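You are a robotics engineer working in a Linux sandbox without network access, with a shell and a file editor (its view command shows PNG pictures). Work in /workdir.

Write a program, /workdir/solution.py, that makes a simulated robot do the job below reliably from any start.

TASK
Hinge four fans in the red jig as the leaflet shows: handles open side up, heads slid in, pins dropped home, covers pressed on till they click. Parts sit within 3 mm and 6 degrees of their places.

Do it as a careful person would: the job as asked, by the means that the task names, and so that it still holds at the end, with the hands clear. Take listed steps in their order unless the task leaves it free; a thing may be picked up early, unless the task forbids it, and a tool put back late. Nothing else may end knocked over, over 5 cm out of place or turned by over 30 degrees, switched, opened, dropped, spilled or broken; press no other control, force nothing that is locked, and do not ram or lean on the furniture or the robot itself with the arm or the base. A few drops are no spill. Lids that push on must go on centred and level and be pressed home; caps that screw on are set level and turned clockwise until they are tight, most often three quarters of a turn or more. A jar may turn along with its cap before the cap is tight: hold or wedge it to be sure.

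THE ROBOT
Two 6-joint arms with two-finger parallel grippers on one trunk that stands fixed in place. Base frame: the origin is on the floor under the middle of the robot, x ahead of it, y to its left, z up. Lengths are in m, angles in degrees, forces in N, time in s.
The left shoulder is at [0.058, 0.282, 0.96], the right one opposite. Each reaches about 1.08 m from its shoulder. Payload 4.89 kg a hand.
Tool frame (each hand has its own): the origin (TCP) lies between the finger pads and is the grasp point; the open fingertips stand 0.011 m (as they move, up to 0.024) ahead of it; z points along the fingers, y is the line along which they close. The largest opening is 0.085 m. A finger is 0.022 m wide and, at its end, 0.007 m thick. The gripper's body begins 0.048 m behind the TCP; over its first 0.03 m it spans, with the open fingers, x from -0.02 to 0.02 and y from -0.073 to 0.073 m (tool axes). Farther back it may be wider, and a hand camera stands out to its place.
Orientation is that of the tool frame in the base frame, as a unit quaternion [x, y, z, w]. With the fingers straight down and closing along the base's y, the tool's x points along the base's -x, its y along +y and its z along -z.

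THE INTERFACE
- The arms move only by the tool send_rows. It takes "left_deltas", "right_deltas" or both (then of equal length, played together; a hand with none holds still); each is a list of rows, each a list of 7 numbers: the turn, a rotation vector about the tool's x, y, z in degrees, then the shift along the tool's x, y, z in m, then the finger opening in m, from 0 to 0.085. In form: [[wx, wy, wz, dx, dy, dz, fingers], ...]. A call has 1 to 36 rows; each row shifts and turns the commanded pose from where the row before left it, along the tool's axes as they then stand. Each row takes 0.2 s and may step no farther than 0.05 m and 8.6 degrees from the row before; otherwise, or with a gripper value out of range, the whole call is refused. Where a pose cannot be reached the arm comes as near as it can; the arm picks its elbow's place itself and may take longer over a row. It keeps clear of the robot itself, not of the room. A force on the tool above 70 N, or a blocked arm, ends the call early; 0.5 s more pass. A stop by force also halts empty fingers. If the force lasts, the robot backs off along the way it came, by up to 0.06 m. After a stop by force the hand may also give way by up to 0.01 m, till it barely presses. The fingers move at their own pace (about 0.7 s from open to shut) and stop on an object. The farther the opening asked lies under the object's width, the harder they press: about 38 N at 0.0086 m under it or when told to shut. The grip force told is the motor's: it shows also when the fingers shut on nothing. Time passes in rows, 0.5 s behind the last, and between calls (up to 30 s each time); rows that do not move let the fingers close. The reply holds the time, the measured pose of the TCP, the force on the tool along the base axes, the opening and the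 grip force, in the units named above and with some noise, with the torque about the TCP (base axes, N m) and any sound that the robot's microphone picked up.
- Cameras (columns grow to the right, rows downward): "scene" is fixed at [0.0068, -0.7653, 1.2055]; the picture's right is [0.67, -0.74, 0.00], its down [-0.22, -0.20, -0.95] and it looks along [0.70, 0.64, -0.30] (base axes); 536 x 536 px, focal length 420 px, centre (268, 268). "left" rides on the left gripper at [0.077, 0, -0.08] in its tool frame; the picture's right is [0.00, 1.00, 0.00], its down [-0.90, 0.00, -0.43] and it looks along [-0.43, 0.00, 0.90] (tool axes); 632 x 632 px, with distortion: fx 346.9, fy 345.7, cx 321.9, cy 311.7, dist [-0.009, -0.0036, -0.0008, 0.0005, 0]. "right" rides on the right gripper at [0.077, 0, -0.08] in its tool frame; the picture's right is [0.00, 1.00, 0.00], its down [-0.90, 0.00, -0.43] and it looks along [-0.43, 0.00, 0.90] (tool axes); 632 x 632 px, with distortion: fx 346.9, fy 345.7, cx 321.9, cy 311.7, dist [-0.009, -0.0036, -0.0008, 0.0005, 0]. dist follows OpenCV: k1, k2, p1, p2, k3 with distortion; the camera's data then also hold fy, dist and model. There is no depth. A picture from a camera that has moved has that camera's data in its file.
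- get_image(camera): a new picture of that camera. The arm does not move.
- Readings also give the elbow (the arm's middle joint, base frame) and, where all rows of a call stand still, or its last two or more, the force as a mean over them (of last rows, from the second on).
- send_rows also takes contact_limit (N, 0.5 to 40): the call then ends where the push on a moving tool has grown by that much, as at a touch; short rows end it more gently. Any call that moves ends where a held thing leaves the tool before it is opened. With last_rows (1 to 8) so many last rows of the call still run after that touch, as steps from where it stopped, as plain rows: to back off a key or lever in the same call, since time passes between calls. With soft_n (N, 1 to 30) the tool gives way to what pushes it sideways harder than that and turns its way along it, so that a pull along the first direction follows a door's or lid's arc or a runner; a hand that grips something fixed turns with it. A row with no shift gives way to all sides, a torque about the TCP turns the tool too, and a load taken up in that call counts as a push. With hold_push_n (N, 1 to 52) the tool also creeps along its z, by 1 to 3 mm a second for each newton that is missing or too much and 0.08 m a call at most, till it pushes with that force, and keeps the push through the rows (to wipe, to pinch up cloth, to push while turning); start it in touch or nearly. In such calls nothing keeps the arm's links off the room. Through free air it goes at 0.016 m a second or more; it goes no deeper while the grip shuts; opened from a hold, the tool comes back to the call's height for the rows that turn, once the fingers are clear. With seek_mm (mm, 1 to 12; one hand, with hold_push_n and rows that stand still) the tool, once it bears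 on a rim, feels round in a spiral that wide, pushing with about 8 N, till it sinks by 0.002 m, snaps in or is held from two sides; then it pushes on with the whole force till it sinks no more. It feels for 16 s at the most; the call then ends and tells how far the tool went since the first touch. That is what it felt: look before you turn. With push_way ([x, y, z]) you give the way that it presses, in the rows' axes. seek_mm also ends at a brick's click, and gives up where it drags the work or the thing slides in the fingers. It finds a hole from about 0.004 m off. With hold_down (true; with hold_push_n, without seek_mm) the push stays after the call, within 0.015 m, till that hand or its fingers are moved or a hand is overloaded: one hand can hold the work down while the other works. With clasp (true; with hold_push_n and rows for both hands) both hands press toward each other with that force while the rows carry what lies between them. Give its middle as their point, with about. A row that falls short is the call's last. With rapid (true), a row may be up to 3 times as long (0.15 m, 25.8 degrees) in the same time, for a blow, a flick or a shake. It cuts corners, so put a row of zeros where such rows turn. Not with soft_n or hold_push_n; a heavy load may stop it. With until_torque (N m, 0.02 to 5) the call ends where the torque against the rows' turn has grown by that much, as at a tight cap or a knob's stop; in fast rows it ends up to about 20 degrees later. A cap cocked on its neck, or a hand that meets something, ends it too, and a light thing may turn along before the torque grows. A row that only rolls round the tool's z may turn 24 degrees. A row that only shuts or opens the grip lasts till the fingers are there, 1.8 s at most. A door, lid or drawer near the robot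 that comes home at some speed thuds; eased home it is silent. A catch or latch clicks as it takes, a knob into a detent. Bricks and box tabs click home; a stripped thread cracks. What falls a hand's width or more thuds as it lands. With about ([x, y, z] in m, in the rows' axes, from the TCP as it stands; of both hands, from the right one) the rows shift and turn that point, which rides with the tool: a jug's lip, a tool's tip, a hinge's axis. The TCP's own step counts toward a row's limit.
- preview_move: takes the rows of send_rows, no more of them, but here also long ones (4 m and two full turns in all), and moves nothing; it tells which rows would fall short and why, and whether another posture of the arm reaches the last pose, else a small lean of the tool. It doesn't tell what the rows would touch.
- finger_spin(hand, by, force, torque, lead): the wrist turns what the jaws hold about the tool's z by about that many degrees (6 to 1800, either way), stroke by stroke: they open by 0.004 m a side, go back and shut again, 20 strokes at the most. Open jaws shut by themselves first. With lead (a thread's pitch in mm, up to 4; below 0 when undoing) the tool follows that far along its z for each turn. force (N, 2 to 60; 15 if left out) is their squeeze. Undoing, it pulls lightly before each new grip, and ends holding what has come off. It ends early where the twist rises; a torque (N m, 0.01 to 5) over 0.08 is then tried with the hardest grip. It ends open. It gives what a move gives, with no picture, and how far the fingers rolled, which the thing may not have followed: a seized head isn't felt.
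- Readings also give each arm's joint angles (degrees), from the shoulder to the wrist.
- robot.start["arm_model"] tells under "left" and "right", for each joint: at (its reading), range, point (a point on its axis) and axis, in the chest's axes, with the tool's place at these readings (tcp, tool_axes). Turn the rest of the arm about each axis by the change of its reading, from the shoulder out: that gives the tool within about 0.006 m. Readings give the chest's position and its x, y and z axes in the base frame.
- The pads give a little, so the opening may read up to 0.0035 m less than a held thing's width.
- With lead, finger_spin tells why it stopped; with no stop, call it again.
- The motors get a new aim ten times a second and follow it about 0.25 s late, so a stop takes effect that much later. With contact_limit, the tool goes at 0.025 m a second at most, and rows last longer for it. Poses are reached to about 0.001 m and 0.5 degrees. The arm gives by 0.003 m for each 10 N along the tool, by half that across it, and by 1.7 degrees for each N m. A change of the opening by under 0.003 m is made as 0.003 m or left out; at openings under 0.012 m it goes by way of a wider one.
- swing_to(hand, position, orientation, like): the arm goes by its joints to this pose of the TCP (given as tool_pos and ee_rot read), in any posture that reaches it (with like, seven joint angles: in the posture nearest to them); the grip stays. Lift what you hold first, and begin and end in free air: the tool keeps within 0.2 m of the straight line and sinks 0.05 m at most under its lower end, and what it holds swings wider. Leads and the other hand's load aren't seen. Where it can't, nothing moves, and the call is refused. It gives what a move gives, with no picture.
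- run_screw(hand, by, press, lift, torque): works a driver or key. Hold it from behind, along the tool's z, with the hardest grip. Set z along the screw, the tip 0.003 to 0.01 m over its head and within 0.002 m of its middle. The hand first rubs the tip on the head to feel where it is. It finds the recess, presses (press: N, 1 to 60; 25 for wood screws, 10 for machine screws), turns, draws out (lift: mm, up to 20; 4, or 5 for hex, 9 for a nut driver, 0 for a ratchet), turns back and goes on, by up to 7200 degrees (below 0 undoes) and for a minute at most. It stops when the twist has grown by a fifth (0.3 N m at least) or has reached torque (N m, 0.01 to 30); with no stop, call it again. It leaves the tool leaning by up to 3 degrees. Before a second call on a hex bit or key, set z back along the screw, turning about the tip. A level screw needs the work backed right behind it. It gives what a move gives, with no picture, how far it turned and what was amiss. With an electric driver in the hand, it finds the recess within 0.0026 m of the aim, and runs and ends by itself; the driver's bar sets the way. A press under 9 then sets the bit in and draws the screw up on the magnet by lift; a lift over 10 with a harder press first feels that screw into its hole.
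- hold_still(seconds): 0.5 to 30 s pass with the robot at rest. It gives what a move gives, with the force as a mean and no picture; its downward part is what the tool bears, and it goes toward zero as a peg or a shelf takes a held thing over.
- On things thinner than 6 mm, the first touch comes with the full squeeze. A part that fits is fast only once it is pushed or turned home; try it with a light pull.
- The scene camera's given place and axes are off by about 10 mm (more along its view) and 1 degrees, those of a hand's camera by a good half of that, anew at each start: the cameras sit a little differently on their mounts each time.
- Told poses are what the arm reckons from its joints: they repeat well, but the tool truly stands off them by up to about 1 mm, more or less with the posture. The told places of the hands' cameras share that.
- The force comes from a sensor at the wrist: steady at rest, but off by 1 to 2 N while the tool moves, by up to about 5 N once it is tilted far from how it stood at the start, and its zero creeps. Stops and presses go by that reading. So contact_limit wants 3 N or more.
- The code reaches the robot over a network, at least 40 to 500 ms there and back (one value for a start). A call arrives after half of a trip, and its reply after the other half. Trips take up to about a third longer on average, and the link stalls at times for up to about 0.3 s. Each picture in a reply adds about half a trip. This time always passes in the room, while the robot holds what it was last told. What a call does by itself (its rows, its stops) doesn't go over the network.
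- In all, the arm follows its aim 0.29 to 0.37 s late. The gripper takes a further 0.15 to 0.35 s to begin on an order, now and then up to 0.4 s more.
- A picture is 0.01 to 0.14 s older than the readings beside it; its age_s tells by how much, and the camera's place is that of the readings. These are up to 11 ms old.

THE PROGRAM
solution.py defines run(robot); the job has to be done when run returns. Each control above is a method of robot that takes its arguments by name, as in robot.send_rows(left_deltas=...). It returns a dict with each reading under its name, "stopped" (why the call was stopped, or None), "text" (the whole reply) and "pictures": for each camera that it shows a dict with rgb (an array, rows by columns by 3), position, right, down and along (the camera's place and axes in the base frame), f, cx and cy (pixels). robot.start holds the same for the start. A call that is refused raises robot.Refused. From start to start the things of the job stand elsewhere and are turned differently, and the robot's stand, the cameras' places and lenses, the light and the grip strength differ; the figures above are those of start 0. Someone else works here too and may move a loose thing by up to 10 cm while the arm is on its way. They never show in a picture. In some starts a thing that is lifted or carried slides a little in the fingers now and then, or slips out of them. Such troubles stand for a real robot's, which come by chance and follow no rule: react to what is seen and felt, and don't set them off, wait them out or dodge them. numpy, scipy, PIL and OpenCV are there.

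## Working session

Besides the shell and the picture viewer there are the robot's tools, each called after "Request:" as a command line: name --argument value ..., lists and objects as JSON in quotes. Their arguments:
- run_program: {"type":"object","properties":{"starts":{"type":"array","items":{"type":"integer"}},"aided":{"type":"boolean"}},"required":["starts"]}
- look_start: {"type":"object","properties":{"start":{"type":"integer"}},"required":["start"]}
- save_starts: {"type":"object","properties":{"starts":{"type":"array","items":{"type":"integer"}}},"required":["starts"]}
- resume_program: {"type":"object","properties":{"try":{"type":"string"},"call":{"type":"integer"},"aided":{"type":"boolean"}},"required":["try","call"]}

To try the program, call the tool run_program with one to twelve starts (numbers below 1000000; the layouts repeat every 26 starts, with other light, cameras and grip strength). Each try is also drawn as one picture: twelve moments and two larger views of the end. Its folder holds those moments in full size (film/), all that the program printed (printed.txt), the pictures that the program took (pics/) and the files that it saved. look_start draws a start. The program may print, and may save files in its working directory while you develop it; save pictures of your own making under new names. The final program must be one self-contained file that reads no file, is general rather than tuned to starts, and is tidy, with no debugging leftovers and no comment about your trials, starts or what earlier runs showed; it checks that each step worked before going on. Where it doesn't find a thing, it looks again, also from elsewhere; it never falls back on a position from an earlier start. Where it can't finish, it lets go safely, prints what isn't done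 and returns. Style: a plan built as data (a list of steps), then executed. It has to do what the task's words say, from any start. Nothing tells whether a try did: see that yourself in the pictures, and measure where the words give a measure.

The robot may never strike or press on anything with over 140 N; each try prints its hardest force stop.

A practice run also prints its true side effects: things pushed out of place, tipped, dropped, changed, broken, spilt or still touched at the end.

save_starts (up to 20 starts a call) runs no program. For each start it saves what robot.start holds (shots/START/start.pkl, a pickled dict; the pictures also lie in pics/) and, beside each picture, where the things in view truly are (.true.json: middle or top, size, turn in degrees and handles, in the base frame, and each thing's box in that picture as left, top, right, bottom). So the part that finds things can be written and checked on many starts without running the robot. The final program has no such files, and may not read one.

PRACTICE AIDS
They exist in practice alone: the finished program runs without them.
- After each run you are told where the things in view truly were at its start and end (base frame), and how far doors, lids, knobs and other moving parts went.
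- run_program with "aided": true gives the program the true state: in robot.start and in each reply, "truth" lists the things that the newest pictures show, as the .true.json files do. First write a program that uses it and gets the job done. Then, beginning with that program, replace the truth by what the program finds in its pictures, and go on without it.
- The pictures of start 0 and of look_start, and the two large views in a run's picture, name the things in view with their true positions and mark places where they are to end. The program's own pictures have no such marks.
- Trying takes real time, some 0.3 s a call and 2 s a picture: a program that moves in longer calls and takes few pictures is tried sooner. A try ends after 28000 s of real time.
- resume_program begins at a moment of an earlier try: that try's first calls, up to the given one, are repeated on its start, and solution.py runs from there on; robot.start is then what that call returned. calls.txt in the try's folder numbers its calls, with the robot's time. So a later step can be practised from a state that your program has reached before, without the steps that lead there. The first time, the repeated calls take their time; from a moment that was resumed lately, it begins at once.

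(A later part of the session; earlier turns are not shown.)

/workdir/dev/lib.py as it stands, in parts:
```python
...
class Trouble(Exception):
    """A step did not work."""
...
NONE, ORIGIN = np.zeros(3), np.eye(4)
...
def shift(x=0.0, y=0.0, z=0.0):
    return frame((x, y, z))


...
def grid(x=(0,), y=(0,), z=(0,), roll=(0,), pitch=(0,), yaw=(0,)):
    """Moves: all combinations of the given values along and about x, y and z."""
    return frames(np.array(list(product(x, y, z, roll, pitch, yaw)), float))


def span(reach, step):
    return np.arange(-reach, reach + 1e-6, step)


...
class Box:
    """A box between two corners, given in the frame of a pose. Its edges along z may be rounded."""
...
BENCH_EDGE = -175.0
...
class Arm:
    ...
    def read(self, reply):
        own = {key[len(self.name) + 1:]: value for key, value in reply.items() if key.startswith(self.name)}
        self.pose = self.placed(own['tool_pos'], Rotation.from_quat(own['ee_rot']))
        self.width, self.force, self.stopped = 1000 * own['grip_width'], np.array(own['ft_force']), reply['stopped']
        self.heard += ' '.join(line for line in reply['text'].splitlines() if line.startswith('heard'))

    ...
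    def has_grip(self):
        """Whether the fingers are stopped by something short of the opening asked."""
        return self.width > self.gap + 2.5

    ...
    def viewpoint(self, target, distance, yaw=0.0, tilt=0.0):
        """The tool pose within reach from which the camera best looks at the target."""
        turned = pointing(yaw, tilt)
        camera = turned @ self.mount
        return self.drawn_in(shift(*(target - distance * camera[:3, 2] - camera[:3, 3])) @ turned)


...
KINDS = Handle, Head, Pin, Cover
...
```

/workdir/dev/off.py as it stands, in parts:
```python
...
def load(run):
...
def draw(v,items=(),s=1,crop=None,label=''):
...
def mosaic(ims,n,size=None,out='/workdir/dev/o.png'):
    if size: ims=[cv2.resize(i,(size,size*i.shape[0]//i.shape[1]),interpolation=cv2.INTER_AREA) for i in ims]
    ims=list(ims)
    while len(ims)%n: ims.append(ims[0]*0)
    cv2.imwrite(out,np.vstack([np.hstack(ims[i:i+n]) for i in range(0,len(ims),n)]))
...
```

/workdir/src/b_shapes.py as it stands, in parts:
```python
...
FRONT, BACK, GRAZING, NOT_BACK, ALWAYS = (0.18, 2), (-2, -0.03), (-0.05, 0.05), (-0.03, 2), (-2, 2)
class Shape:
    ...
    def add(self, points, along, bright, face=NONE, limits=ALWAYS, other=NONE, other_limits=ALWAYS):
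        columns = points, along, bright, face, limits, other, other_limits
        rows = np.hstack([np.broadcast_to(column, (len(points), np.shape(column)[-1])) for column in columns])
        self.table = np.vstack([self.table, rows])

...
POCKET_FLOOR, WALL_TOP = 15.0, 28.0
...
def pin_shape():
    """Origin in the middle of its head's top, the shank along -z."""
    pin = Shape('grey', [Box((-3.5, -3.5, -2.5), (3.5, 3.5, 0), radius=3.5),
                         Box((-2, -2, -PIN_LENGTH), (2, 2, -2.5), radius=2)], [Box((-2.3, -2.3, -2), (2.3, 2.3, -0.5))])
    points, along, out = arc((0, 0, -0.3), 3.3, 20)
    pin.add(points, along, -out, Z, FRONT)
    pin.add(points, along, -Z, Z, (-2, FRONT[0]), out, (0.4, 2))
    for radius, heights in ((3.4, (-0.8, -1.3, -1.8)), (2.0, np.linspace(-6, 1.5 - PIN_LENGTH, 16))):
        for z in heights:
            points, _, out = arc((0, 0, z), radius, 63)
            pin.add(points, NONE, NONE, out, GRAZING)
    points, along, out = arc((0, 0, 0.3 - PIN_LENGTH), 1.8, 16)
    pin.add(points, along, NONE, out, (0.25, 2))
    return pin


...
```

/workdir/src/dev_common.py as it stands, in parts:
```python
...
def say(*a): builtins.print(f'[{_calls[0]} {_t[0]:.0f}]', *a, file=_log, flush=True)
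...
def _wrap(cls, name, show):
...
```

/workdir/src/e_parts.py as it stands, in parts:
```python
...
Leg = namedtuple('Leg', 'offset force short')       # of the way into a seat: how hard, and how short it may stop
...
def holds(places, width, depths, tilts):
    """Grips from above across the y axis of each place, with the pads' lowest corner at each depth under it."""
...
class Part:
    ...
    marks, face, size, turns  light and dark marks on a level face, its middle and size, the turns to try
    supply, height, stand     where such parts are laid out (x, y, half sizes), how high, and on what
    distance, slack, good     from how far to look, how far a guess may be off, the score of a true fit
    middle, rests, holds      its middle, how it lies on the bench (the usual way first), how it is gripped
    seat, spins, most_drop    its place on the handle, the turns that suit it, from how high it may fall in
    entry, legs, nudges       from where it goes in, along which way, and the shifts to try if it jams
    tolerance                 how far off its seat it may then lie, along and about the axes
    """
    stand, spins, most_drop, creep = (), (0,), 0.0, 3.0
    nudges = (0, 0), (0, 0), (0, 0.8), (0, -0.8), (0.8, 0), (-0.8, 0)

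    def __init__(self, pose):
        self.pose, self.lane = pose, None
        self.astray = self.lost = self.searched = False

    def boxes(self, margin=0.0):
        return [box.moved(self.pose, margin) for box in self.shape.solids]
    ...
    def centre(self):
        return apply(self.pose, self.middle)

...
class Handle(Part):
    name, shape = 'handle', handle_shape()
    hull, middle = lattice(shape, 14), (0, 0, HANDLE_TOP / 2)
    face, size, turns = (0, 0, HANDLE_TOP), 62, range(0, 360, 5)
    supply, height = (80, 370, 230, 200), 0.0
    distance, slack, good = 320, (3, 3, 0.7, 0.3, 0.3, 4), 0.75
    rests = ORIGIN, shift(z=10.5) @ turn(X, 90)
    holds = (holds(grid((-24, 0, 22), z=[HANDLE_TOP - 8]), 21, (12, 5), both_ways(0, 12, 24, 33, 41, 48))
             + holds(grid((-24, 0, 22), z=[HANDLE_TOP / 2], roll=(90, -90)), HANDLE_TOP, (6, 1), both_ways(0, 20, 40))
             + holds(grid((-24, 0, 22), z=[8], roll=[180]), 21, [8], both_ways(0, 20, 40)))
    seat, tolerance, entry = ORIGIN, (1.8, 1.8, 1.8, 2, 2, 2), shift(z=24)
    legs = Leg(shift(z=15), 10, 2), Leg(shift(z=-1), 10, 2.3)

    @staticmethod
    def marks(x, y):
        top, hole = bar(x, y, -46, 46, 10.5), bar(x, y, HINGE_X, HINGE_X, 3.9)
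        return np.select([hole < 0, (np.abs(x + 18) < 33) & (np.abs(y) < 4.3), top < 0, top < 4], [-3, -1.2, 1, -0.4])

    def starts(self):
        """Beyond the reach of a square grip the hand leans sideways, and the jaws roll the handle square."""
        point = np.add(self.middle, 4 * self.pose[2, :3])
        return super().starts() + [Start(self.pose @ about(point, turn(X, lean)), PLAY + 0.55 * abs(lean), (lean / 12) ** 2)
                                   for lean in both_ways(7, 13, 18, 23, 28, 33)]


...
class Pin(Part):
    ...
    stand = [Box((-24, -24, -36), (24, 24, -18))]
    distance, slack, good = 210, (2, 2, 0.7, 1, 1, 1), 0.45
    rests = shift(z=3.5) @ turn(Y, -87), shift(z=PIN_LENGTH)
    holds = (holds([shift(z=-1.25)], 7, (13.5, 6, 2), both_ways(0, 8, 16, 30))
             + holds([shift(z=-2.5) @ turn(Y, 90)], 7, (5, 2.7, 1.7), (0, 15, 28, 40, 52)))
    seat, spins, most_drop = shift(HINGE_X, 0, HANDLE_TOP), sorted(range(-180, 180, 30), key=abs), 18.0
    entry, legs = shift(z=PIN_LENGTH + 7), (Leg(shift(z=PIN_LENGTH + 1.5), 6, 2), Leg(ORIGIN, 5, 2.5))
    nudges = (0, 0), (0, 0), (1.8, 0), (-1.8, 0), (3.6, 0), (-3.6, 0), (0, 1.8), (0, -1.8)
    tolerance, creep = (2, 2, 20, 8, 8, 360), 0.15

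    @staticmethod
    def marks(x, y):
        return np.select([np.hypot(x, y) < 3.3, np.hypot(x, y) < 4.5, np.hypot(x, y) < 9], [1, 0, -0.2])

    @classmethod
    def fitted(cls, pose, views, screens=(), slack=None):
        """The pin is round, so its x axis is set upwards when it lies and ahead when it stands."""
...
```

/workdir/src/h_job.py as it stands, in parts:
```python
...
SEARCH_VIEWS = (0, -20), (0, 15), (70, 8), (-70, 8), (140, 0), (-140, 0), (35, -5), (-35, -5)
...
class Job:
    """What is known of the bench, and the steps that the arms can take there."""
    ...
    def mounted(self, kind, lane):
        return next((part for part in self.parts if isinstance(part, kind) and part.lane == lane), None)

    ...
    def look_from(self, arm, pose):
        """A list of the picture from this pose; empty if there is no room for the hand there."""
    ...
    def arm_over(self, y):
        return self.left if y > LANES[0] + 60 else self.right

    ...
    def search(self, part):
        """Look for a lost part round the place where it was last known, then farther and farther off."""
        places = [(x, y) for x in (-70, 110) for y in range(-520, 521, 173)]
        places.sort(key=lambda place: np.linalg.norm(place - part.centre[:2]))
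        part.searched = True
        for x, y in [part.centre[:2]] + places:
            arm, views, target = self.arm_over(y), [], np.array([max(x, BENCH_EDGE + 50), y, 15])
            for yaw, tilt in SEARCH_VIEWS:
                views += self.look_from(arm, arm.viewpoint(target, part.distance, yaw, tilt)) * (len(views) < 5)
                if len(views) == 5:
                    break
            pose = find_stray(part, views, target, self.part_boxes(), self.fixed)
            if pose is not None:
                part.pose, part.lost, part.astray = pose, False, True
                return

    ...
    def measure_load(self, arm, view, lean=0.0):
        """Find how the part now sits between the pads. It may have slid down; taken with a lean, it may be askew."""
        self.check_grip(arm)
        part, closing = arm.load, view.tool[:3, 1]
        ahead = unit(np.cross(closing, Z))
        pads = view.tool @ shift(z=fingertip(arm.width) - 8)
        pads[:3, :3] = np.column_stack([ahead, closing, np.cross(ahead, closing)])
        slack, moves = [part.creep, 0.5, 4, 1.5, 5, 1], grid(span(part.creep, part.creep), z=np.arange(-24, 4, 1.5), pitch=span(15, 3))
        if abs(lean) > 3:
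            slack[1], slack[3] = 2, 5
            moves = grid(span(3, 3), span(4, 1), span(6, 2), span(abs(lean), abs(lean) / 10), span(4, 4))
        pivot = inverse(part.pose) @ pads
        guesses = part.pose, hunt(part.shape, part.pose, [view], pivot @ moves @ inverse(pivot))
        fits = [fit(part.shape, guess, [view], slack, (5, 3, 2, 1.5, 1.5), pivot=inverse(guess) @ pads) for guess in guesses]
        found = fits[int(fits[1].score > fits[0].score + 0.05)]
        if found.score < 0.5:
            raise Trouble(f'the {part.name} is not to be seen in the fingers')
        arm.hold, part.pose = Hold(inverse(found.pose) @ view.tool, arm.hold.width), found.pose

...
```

View /workdir/dev/o.png

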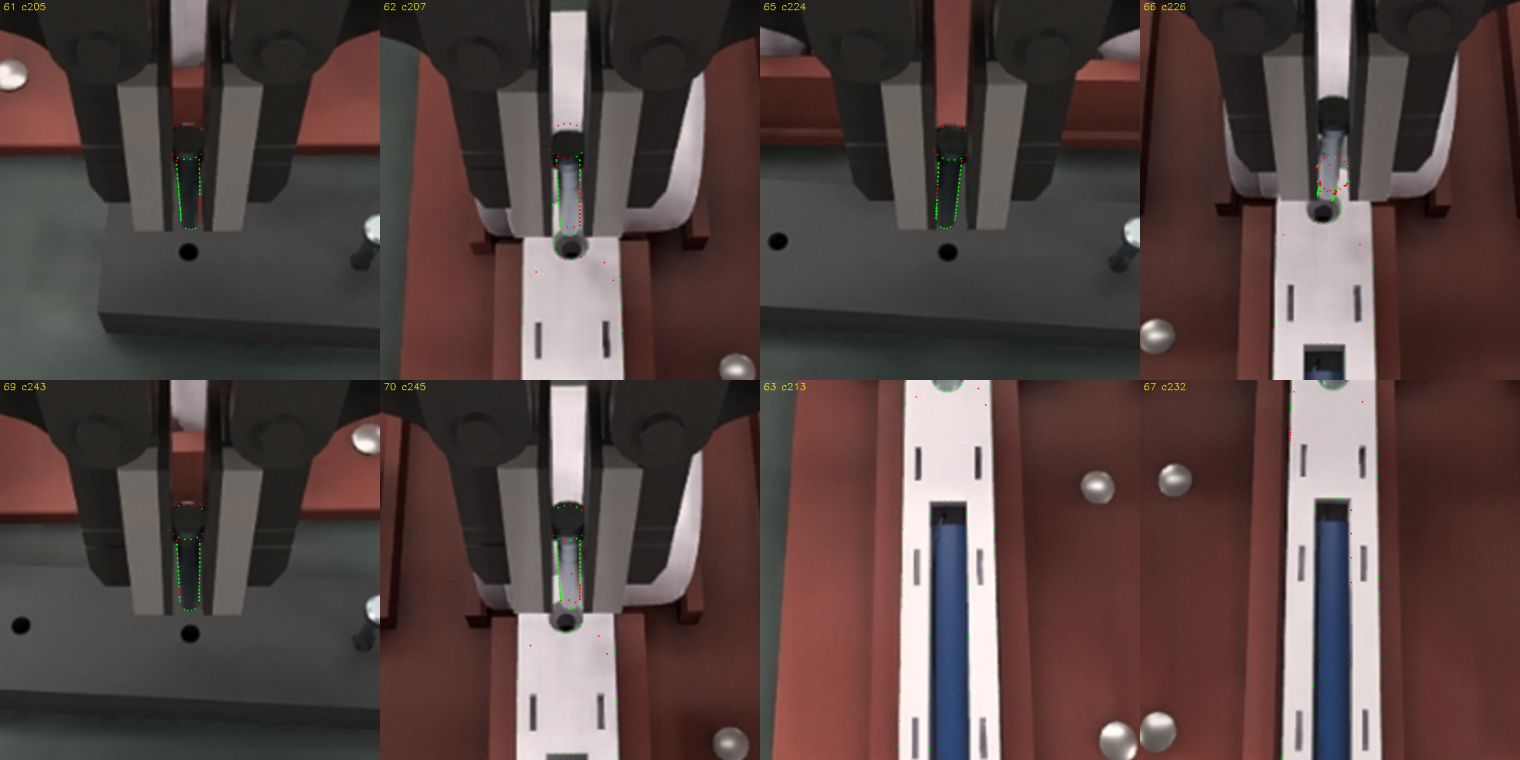

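```bash
cd /workdir; python3 - <<'E'
p='/workdir/src/e_parts.py'; s=open(p).read()
s=s.replace("Leg(shift(z=-1), 10, 2.3)","Leg(shift(z=-1), 10, 7.5)")
s=s.replace("stand, spins, most_drop, creep = (), (0,), 0.0, 3.0","stand, spins, most_drop, creep = (), (0,), 0.0, (3.0, 5.0)")
s=s.replace("tolerance, creep = (2, 2, 20, 8, 8, 360), 0.15","tolerance, creep = (2, 2, 20, 8, 8, 360), (0.1, 0.2)")
open(p,'w').write(s)
p='/workdir/src/b_shapes.py'; s=open(p).read()
s=s.replace('''    pin.add(points, along, -out, Z, FRONT)
    pin.add(points, along, -Z, Z, (-2, FRONT[0]), out, (0.4, 2))
''','''    pin.add(points, along, NONE, Z, FRONT)
    pin.add(points, along, NONE, Z, (-2, FRONT[0]), out, (0.4, 2))
''')
open(p,'w').write(s)
p='/workdir/src/h_job.py'; s=open(p).read()
s=s.replace('''        slack, moves = [part.creep, 0.5, 4, 1.5, 5, 1], grid(span(part.creep, part.creep), z=np.arange(-24, 4, 1.5), pitch=span(15, 3))
''','''        aside, pitch = part.creep
        slack = [aside, 0.5, 4, 1.5, pitch, 1]
        moves = grid(span(aside, aside), z=np.arange(-part.holds[0].width - 8, 4, 1.5), pitch=span(3 * pitch, 0.6 * pitch))
''')
s=s.replace("found = fits[int(fits[1].score > fits[0].score + 0.05)]","found = fits[int(fits[1].score * fits[1].count > 1.12 * fits[0].score * fits[0].count)]")
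open(p,'w').write(s)
E
cat > src/dev_drop.py <<'E'


class _Dropper:
    def __init__(self, arm, robot, rng, todo): self.arm, self.robot, self.rng, self.todo = arm, robot, rng, todo
    def __getattr__(self, name): return getattr(self.robot, name)
    def send_rows(self, **k):
        arm, key = self.arm, self.arm.name + '_deltas'
        rows = k[key]
        if arm.load is not None and 'contact_limit' not in k and arm.has_grip() and self.todo.get(arm.load.name) and rows[0][6] * 1000 < arm.hold.width - 4:
            moving = [i for i, r in enumerate(rows) if np.abs(r[3:6]).max() > 0.004]
            left = self.todo[arm.load.name]
            if left[0] < len(moving):
                i = max(moving[left.pop(0)] - 1, 0); gap = rows[0][6]
                rows = (rows + [[0.0] * 6 + [gap]] * 4)[:min(i + 4, 36)]
                rows = rows[:i] + [r[:6] + [float(arm.width + 2.5) / 1000] for r in rows[i:]]
                self.robot.send_rows(**{key: rows}); _calls[0] += 1
                if True:
                    reply = self.robot.send_rows(**{key: [[0.0] * 6 + [gap]] * 3})
                say('EMULATED DROP', arm.load.name)
                return dict(reply, stopped='the held thing left the tool')
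            left[0] -= len(moving)
        return self.robot.send_rows(**k)
_init = Job.__init__
def _init2(self, robot):
    _init(self, robot)
    rng = np.random.default_rng(int(np.asarray(robot.start['pictures']['scene']['rgb']).astype(np.int64).sum()) + _SALT)
    todo = {name: [int(v) for v in rng.integers(0, total // _DROPS.get(name, 1), _DROPS.get(name, 0))] for name, total in (('handle', 150), ('head', 95), ('pin', 75), ('cover', 150))}
    for arm in self.arms: arm.robot = _Dropper(arm, robot, rng, todo)
Job.__init__ = _init2
_SALT = 0
_DROPS = dict(handle=1, head=1, pin=1, cover=1)
E
cat > src/dev_gather.py <<'E'


_DROPS = dict(handle=1, head=1, pin=2, cover=1)
def _search_once(self, part):
    part.searched = True
    x, y = part.centre[:2]
    arm, views, target = self.arm_over(y), [], np.array([max(x, BENCH_EDGE + 50), y, 15])
    for yaw, tilt in SEARCH_VIEWS:
        views += self.look_from(arm, arm.viewpoint(target, part.distance, yaw, tilt))
        if len(views) == 5: break
Job.search = _search_once
_wrap(Job, 'search', _s_search)
Job.seat = lambda self, kind, lane: shift(0, lane, POCKET_FLOOR) if kind is Handle else (self.mounted(Handle, lane).pose if self.mounted(Handle, lane) else (_ for _ in ()).throw(Trouble('no handle'))) @ kind.seat
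TRIES = 2
E
python3 - <<'E'
p='/workdir/src/h_job.py'; s=open(p).read()
s=s.replace('''                views += self.look_from(arm, arm.viewpoint(target, part.distance, yaw, tilt)) * (len(views) < 5)
                if len(views) == 5:
                    break
''','''                if len(views) < 5:
                    views += self.look_from(arm, arm.viewpoint(target, part.distance, yaw, tilt))
''')
open(p,'w').write(s)
E
./build.sh common drop gather
```

```text
1779 solution.py
```

Request:
run_program --starts '[0,3,4,6,7,8]'

```text
start 0: the program ran to its end; ended at 807 s after 345 calls; force stops 0; side effects: none; picture: runs/019_start0/film.png
truly, at the start (base frame, m): open fan handle middle [0.908, 0.061, 0.779], turned 168.0 degrees; loose fan head middle [0.781, -0.412, 0.792], turned -2.0 degrees; hinge pin middle [0.685, -0.184, 0.78], turned -80.0 degrees; open fan handle middle [0.914, 0.118, 0.779], turned 0.0 degrees; loose fan head middle [0.906, -0.418, 0.792], turned -2.0 degrees; hinge pin middle [0.691, -0.224, 0.78], turned -80.0 degrees; open fan handle middle [1.023, 0.201, 0.779], turned 62.0 degrees; loose fan head middle [0.778, -0.502, 0.792], turned -2.0 degrees; hinge pin middle [0.698, -0.263, 0.78], turned -80.0 degrees; open fan handle middle [0.918, 0.305, 0.779], turned 175.0 degrees; loose fan head middle [0.902, -0.508, 0.792], turned -2.0 degrees; hinge pin middle [0.705, -0.303, 0.78], turned -80.0 degrees; grey handle cover middle [0.739, 0.076, 0.774], turned 2.0 degrees; grey handle cover middle [0.738, 0.127, 0.774], turned 2.0 degrees; grey handle cover middle [0.736, 0.178, 0.774], turned 2.0 degrees; grey handle cover middle [0.735, 0.229, 0.774], turned 1.0 degrees
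truly, at the end (base frame, m): open fan handle middle [0.809, -0.305, 0.794], turned 0.0 degrees; loose fan head middle [0.886, -0.22, 0.794], turned 0.0 degrees; open fan handle middle [0.809, -0.215, 0.794], turned 0.0 degrees; loose fan head middle [0.886, -0.129, 0.794], turned 0.0 degrees; hinge pin middle [0.788, -0.171, 0.769], turned -90.0 degrees; open fan handle middle [0.809, -0.125, 0.794], turned 0.0 degrees; loose fan head middle [0.778, -0.502, 0.792], turned -2.0 degrees; open fan handle middle [0.865, 0.187, 0.779], turned -131.0 degrees; loose fan head middle [0.886, -0.31, 0.794], turned 0.0 degrees; hinge pin middle [0.705, -0.303, 0.78], turned -79.0 degrees; grey handle cover middle [0.809, -0.305, 0.814], turned 0.0 degrees; grey handle cover middle [0.809, -0.078, 0.8], turned 92.0 degrees; grey handle cover middle [0.736, 0.178, 0.774], turned 1.0 degrees; grey handle cover middle [0.751, 0.199, 0.774], turned 1.0 degrees; spray bottle trigger middle [0.82, 0.486, 0.985], turned to -0.0 degrees (shut 0.0, open 20.0); spray bottle middle [0.82, 0.45, 0.895], turned -90.0 degrees
truly, parts that move: kitchen scale tare button slides from 0 (shut) to 2 (open) mm: -0 at the start, -0 to -0 on the way, -0 at the end; spray bottle trigger turns from 0 (shut) to 20 (open) degrees: -0 at the start, -0 to -0 on the way, -0 at the end
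Not done: mount Handle 135.0 - no loose handle is within reach
Not done: mount Head 135.0 - no handle
Not done: mount Pin 135.0 - no handle
Not done: mount Pin -135.0 - no loose pin is within reach
Not done: mount Cover -45.0 - the cover did not come between the fingers
Not done: mount Cover 45.0 - no loose cover is within reach
Not done: mount Cover 135.0 - no handle

start 3: the program ran to its end; ended at 819 s after 366 calls; force stops 2, the hardest at 79 N; side effects: none; picture: runs/019_start3/film.png
truly, at the start (base frame, m): open fan handle middle [0.882, 0.026, 0.779], turned 106.0 degrees; loose fan head middle [0.758, -0.553, 0.792], turned 3.0 degrees; hinge pin middle [0.676, -0.283, 0.78], turned -85.0 degrees; open fan handle middle [1.021, 0.049, 0.779], turned 15.0 degrees; loose fan head middle [0.882, -0.548, 0.792], turned 3.0 degrees; hinge pin middle [0.679, -0.323, 0.78], turned -85.0 degrees; open fan handle middle [0.935, 0.196, 0.779], turned -148.0 degrees; loose fan head middle [0.762, -0.643, 0.792], turned 3.0 degrees; hinge pin middle [0.682, -0.363, 0.78], turned -85.0 degrees; open fan handle middle [0.915, 0.116, 0.779], turned 6.0 degrees; loose fan head middle [0.886, -0.638, 0.792], turned 3.0 degrees; hinge pin middle [0.685, -0.403, 0.78], turned -85.0 degrees; grey handle cover middle [0.747, -0.05, 0.774], turned 7.0 degrees; grey handle cover middle [0.741, 0.001, 0.774], turned 7.0 degrees; grey handle cover middle [0.735, 0.051, 0.774], turned 7.0 degrees; grey handle cover middle [0.729, 0.102, 0.774], turned 6.0 degrees
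truly, at the end (base frame, m): open fan handle middle [0.809, -0.315, 0.794], turned 0.0 degrees; loose fan head middle [0.954, -0.408, 0.794], turned -4.0 degrees; hinge pin middle [0.867, -0.262, 0.769], turned 29.0 degrees; open fan handle middle [0.809, -0.405, 0.794], turned 0.0 degrees; loose fan head middle [0.886, -0.23, 0.794], turned 0.0 degrees; open fan handle middle [0.809, -0.225, 0.794], turned 0.0 degrees; loose fan head middle [0.98, -0.673, 0.784], turned 114.0 degrees; open fan handle middle [0.709, -0.142, 0.779], turned 91.0 degrees; loose fan head middle [0.882, -0.491, 0.786], turned -12.0 degrees; grey handle cover middle [0.809, -0.405, 0.814], turned 0.0 degrees; grey handle cover middle [0.809, -0.315, 0.814], turned 0.0 degrees; grey handle cover middle [0.809, -0.225, 0.814], turned 0.0 degrees; grey handle cover middle [0.729, 0.102, 0.774], turned 6.0 degrees; spray bottle trigger middle [0.82, 0.386, 0.985], turned to -0.0 degrees (shut 0.0, open 20.0); pin block middle [0.68, -0.343, 0.769], turned -85.0 degrees; spray bottle middle [0.82, 0.35, 0.895], turned -90.0 degrees
truly, parts that move: kitchen scale tare button slides from 0 (shut) to 2 (open) mm: -0 at the start, -0 to -0 on the way, -0 at the end; spray bottle trigger turns from 0 (shut) to 20 (open) degrees: -0 at the start, -0 to -0 on the way, -0 at the end
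Not done: mount Handle 135.0 - no loose handle is within reach
Not done: mount Head 135.0 - no handle
Not done: mount Head -45.0 - the right arm was held up: stopped in row 16 (right hand): the force on the tool passed its limit at 79 N (the readings are from after the stop); the commanded pose is now the measured one
Not done: mount Head -135.0 - no loose head is within reach
Not done: mount Pin 135.0 - no handle
Not done: mount Pin -135.0 - no loose pin is within reach
Not done: mount Cover 135.0 - no handle

start 4: the program ran to its end; ended at 1011 s after 401 calls; force stops 0; side effects: none; picture: runs/019_start4/film.png
truly, at the start (base frame, m): open fan handle middle [0.894, 0.12, 0.779], turned 4.0 degrees; loose fan head middle [0.776, -0.362, 0.792], turned -10.0 degrees; hinge pin middle [0.693, -0.157, 0.78], turned -98.0 degrees; open fan handle middle [0.889, 0.163, 0.779], turned -1.0 degrees; loose fan head middle [0.899, -0.385, 0.792], turned -10.0 degrees; hinge pin middle [0.688, -0.196, 0.78], turned -98.0 degrees; open fan handle middle [0.907, 0.204, 0.779], turned 4.0 degrees; loose fan head middle [0.76, -0.451, 0.792], turned -10.0 degrees; hinge pin middle [0.683, -0.236, 0.78], turned -98.0 degrees; open fan handle middle [0.953, 0.317, 0.779], turned 124.0 degrees; loose fan head middle [0.883, -0.473, 0.792], turned -10.0 degrees; hinge pin middle [0.678, -0.276, 0.78], turned -98.0 degrees; grey handle cover middle [0.74, 0.126, 0.774], turned 11.0 degrees; grey handle cover middle [0.73, 0.176, 0.774], turned 11.0 degrees; grey handle cover middle [0.721, 0.226, 0.774], turned 11.0 degrees; grey handle cover middle [0.711, 0.276, 0.774], turned 10.0 degrees
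truly, at the end (base frame, m): open fan handle middle [0.809, -0.255, 0.794], turned 0.0 degrees; loose fan head middle [0.886, -0.079, 0.794], turned 0.0 degrees; hinge pin middle [0.841, -0.074, 0.816], turned 87.0 degrees; open fan handle middle [0.809, -0.165, 0.794], turned 0.0 degrees; loose fan head middle [0.903, -0.14, 0.804], turned 24.0 degrees; hinge pin middle [0.768, -0.141, 0.769], turned 96.0 degrees; open fan handle middle [0.718, -0.094, 0.774], turned 131.0 degrees; loose fan head middle [0.886, -0.259, 0.794], turned 0.0 degrees; hinge pin middle [0.856, -0.122, 0.769], turned -53.0 degrees; open fan handle middle [0.809, -0.075, 0.794], turned 0.0 degrees; loose fan head middle [0.866, 0.103, 0.797], turned 12.0 degrees; grey handle cover middle [0.809, -0.255, 0.814], turned 1.0 degrees; grey handle cover middle [0.801, 0.122, 0.763], turned 57.0 degrees; grey handle cover middle [0.809, -0.165, 0.814], turned 1.0 degrees; grey handle cover middle [0.794, -0.075, 0.816], turned 2.0 degrees; spray bottle middle [0.82, 0.5, 0.895], turned -90.0 degrees
truly, parts that move: kitchen scale tare button slides from 0 (shut) to 2 (open) mm: -0 at the start, -0 to -0 on the way, -0 at the end; carton flap turns from 0 (shut) to 150 (open) degrees: 100 at the start, 100 to 100 on the way, 100 at the end
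Not done: mount Handle 45.0 - no loose handle is within reach
Not done: mount Handle 135.0 - no loose handle is within reach
Not done: mount Head 135.0 - no handle
Not done: mount Head -45.0 - the right arm was held up: None
Not done: mount Pin 135.0 - no handle
Not done: mount Pin -45.0 - the right arm was held up: the held thing left the tool
Not done: mount Cover 45.0 - no handle
Not done: mount Cover 135.0 - no handle

start 6: the program ran to its end; ended at 956 s after 374 calls; force stops 0; side effects: none; picture: runs/019_start6/film.png
truly, at the start (base frame, m): open fan handle middle [0.842, -0.011, 0.779], turned -144.0 degrees; loose fan head middle [0.792, -0.524, 0.792], turned 1.0 degrees; hinge pin middle [0.652, -0.195, 0.78], turned -94.0 degrees; open fan handle middle [0.869, 0.078, 0.779], turned 16.0 degrees; loose fan head middle [0.917, -0.522, 0.792], turned 1.0 degrees; hinge pin middle [0.649, -0.235, 0.78], turned -94.0 degrees; open fan handle middle [0.673, 0.191, 0.779], turned -154.0 degrees; loose fan head middle [0.793, -0.614, 0.792], turned 1.0 degrees; hinge pin middle [0.646, -0.275, 0.78], turned -94.0 degrees; open fan handle middle [0.863, 0.208, 0.779], turned 70.0 degrees; loose fan head middle [0.918, -0.612, 0.792], turned 1.0 degrees; hinge pin middle [0.643, -0.315, 0.78], turned -94.0 degrees; grey handle cover middle [0.691, -0.043, 0.774], turned 9.0 degrees; grey handle cover middle [0.683, 0.007, 0.774], turned 9.0 degrees; grey handle cover middle [0.675, 0.058, 0.774], turned 9.0 degrees; grey handle cover middle [0.667, 0.108, 0.774], turned 8.0 degrees
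truly, at the end (base frame, m): open fan handle middle [0.759, -0.405, 0.794], turned 0.0 degrees; loose fan head middle [0.881, -0.133, 0.798], turned 17.0 degrees; loose fan head middle [0.824, -0.256, 0.81], turned -60.0 degrees; open fan handle middle [0.746, 0.078, 0.77], turned 93.0 degrees; loose fan head middle [0.853, -0.32, 0.794], turned 0.0 degrees; open fan handle middle [0.759, -0.225, 0.794], turned 1.0 degrees; loose fan head middle [0.836, -0.41, 0.794], turned 0.0 degrees; grey handle cover middle [0.759, -0.405, 0.814], turned 1.0 degrees; grey handle cover middle [0.759, -0.315, 0.814], turned 0.0 degrees; grey handle cover middle [0.675, 0.069, 0.776], turned -19.0 degrees; grey handle cover middle [0.663, 0.098, 0.774], turned 16.0 degrees; spray bottle middle [0.77, 0.35, 0.895], turned -90.0 degrees; pin block middle [0.648, -0.255, 0.769], turned -94.0 degrees
truly, parts that move: kitchen scale tare button slides from 0 (shut) to 2 (open) mm: -0 at the start, -0 to -0 on the way, -0 at the end; spray bottle trigger turns from 0 (shut) to 20 (open) degrees: -0 at the start, -0 to -0 on the way, -0 at the end
Not done: mount Handle 135.0 - no loose handle is within reach
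Not done: mount Head 135.0 - no handle
Not done: mount Head 45.0 - the right arm was held up: stopped in row 22 (right hand): the held thing left the tool; the commanded pose is now the measured one
Not done: mount Pin 135.0 - no handle
Not done: mount Pin 45.0 - the right arm was held up: the held thing left the tool
Not done: mount Cover 45.0 - the cover is not where it was
Not done: mount Cover 135.0 - no handle

start 7: the program ran to its end; ended at 695 s after 293 calls; force stops 0; side effects: none; picture: runs/019_start7/film.png
truly, at the start (base frame, m): open fan handle middle [0.831, 0.053, 0.779], turned -17.0 degrees; loose fan head middle [0.756, -0.426, 0.792], turned -6.0 degrees; hinge pin middle [0.656, -0.144, 0.78], turned -96.0 degrees; open fan handle middle [0.903, 0.117, 0.779], turned -1.0 degrees; loose fan head middle [0.88, -0.44, 0.792], turned -6.0 degrees; hinge pin middle [0.651, -0.184, 0.78], turned -96.0 degrees; open fan handle middle [0.897, 0.184, 0.779], turned 4.0 degrees; loose fan head middle [0.746, -0.516, 0.792], turned -6.0 degrees; hinge pin middle [0.647, -0.223, 0.78], turned -96.0 degrees; open fan handle middle [0.81, 0.286, 0.779], turned -94.0 degrees; loose fan head middle [0.87, -0.529, 0.792], turned -6.0 degrees; hinge pin middle [0.642, -0.263, 0.78], turned -96.0 degrees; grey handle cover middle [0.686, 0.11, 0.774], turned -2.0 degrees; grey handle cover middle [0.687, 0.161, 0.774], turned -2.0 degrees; grey handle cover middle [0.689, 0.212, 0.774], turned -2.0 degrees; grey handle cover middle [0.691, 0.263, 0.774], turned -3.0 degrees
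truly, at the end (base frame, m): open fan handle middle [0.759, -0.305, 0.794], turned 0.0 degrees; loose fan head middle [0.755, -0.43, 0.792], turned -7.0 degrees; hinge pin middle [0.656, -0.144, 0.78], turned -96.0 degrees; open fan handle middle [0.759, -0.215, 0.794], turned 0.0 degrees; loose fan head middle [0.836, -0.22, 0.794], turned 0.0 degrees; open fan handle middle [0.877, 0.131, 0.77], turned 23.0 degrees; loose fan head middle [0.746, -0.516, 0.792], turned -6.0 degrees; hinge pin middle [0.646, -0.223, 0.78], turned -108.0 degrees; open fan handle middle [0.793, 0.113, 0.779], turned 67.0 degrees; loose fan head middle [0.836, -0.309, 0.794], turned 0.0 degrees; hinge pin middle [0.787, -0.343, 0.769], turned -90.0 degrees; grey handle cover middle [0.759, -0.305, 0.814], turned 0.0 degrees; grey handle cover middle [0.759, -0.215, 0.814], turned 0.0 degrees; grey handle cover middle [0.689, 0.212, 0.774], turned -2.0 degrees; grey handle cover middle [0.691, 0.263, 0.774], turned -3.0 degrees; spray bottle middle [0.77, 0.45, 0.895], turned -90.0 degrees
truly, parts that move: kitchen scale tare button slides from 0 (shut) to 2 (open) mm: -0 at the start, -0 to -0 on the way, -0 at the end; spray bottle trigger turns from 0 (shut) to 20 (open) degrees: -0 at the start, -0 to -0 on the way, -0 at the end; carton flap turns from 0 (shut) to 150 (open) degrees: 100 at the start, 100 to 100 on the way, 100 at the end
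Not done: mount Handle 45.0 - the handle is not where it was
Not done: mount Handle 135.0 - no loose handle is within reach
Not done: mount Head 135.0 - no handle
Not done: mount Head 45.0 - no handle
Not done: mount Pin 135.0 - no handle
Not done: mount Pin 45.0 - no handle
Not done: mount Pin -135.0 - the pin did not come up with the hand
Not done: mount Cover 45.0 - no handle
Not done: mount Cover 135.0 - no handle

start 8: the program ran to its end; ended at 692 s after 319 calls; force stops 0; side effects: none; picture: runs/019_start8/film.png
truly, at the start (base frame, m): open fan handle middle [0.976, 0.23, 0.779], turned 57.0 degrees; loose fan head middle [0.712, -0.399, 0.792], turned 1.0 degrees; hinge pin middle [0.652, -0.095, 0.78], turned -98.0 degrees; open fan handle middle [0.811, 0.121, 0.779], turned -16.0 degrees; loose fan head middle [0.837, -0.397, 0.792], turned 1.0 degrees; hinge pin middle [0.646, -0.134, 0.78], turned -98.0 degrees; open fan handle middle [0.841, 0.201, 0.779], turned 11.0 degrees; loose fan head middle [0.713, -0.489, 0.792], turned 1.0 degrees; hinge pin middle [0.641, -0.174, 0.78], turned -98.0 degrees; open fan handle middle [0.862, 0.277, 0.779], turned -25.0 degrees; loose fan head middle [0.838, -0.487, 0.792], turned 1.0 degrees; hinge pin middle [0.635, -0.214, 0.78], turned -98.0 degrees; grey handle cover middle [0.671, 0.11, 0.774], turned 2.0 degrees; grey handle cover middle [0.669, 0.161, 0.774], turned 3.0 degrees; grey handle cover middle [0.667, 0.212, 0.774], turned 3.0 degrees; grey handle cover middle [0.664, 0.263, 0.774], turned 1.0 degrees
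truly, at the end (base frame, m): open fan handle middle [0.759, -0.075, 0.794], turned 0.0 degrees; loose fan head middle [0.836, -0.17, 0.794], turned 0.0 degrees; open fan handle middle [0.758, -0.255, 0.794], turned 0.0 degrees; loose fan head middle [0.836, -0.08, 0.794], turned 0.0 degrees; hinge pin middle [0.685, -0.126, 0.766], turned -112.0 degrees; open fan handle middle [0.759, -0.165, 0.794], turned 0.0 degrees; loose fan head middle [0.713, -0.489, 0.792], turned 1.0 degrees; hinge pin middle [0.641, -0.174, 0.78], turned -108.0 degrees; open fan handle middle [0.862, 0.277, 0.779], turned -25.0 degrees; loose fan head middle [0.835, -0.26, 0.794], turned 0.0 degrees; grey handle cover middle [0.758, -0.255, 0.814], turned 1.0 degrees; grey handle cover middle [0.759, -0.165, 0.814], turned 0.0 degrees; grey handle cover middle [0.759, -0.075, 0.814], turned 0.0 degrees; grey handle cover middle [0.664, 0.263, 0.774], turned 1.0 degrees; spray bottle middle [0.77, 0.5, 0.895], turned -90.0 degrees
truly, parts that move: kitchen scale tare button slides from 0 (shut) to 2 (open) mm: -0 at the start, -0 to -0 on the way, -0 at the end; spray bottle trigger turns from 0 (shut) to 20 (open) degrees: -0 at the start, -0 to -0 on the way, -0 at the end; carton flap turns from 0 (shut) to 150 (open) degrees: 100 at the start, 100 to 100 on the way, 100 at the end
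Not done: mount Handle 135.0 - no loose handle is within reach
Not done: mount Head 135.0 - no handle
Not done: mount Pin 135.0 - no handle
Not done: mount Pin -45.0 - the pin did not come up with the hand
Not done: mount Cover 135.0 - no handle
```

```bash
cd /workdir/dev; cat > searches.py <<'E'
from off import *
def searches(pattern, kind=None):
    out=[]
    for r in sorted(glob.glob(f'/workdir/runs/{pattern}')):
        name=r.split('/')[-1]
        try: d=pickle.load(open(f'{r}/views.pkl','rb'))
        except FileNotFoundError: continue
        ss=[s for s in d['searches'] if 'last' in s and (kind is None or s['kind']==kind)]
        if not ss: continue
        V=load(name)
        for s in ss:
            K={k.name:k for k in KINDS}
            s.update(run=name,views=V[s['first']:s['last']],part=K[s['kind']](s['pose']),known=[K[n](p) for n,p,l in s['parts']],fixed=[Box(*b) for b in s['fixed']])
            for p,(n,_,l) in zip(s['known'],s['parts']): p.lane=l
            out.append(s)
    return out
if __name__=='__main__':
    S=searches(sys.argv[1],sys.argv[2]); ims=[]; crop=int(sys.argv[3])
    for s in S:
        for i in map(int,sys.argv[6:] or [0]):
            if i<len(s['views']): ims.append(draw(s['views'][i],s=2,crop=(s['part'].centre*(1,1,0)+(0,0,10),crop),label=s['run'][4:]))
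    mosaic(ims,int(sys.argv[4]),int(sys.argv[5])); print([(s['run'][4:],s['first'],len(s['views'])) for s in S])
E
python3 searches.py '019*' pin 300 4 390; grep -h "EMULATED\|left the tool" ../runs/019*/out.txt | grep -c "EMU"
```

```text
[('start0', 65, 5), ('start0', 75, 5), ('start3', 74, 5), ('start3', 85, 5), ('start4', 72, 5), ('start4', 80, 5), ('start6', 70, 5), ('start6', 77, 5), ('start7', 69, 5), ('start7', 75, 5), ('start8', 61, 5), ('start8', 67, 5)]
24
```

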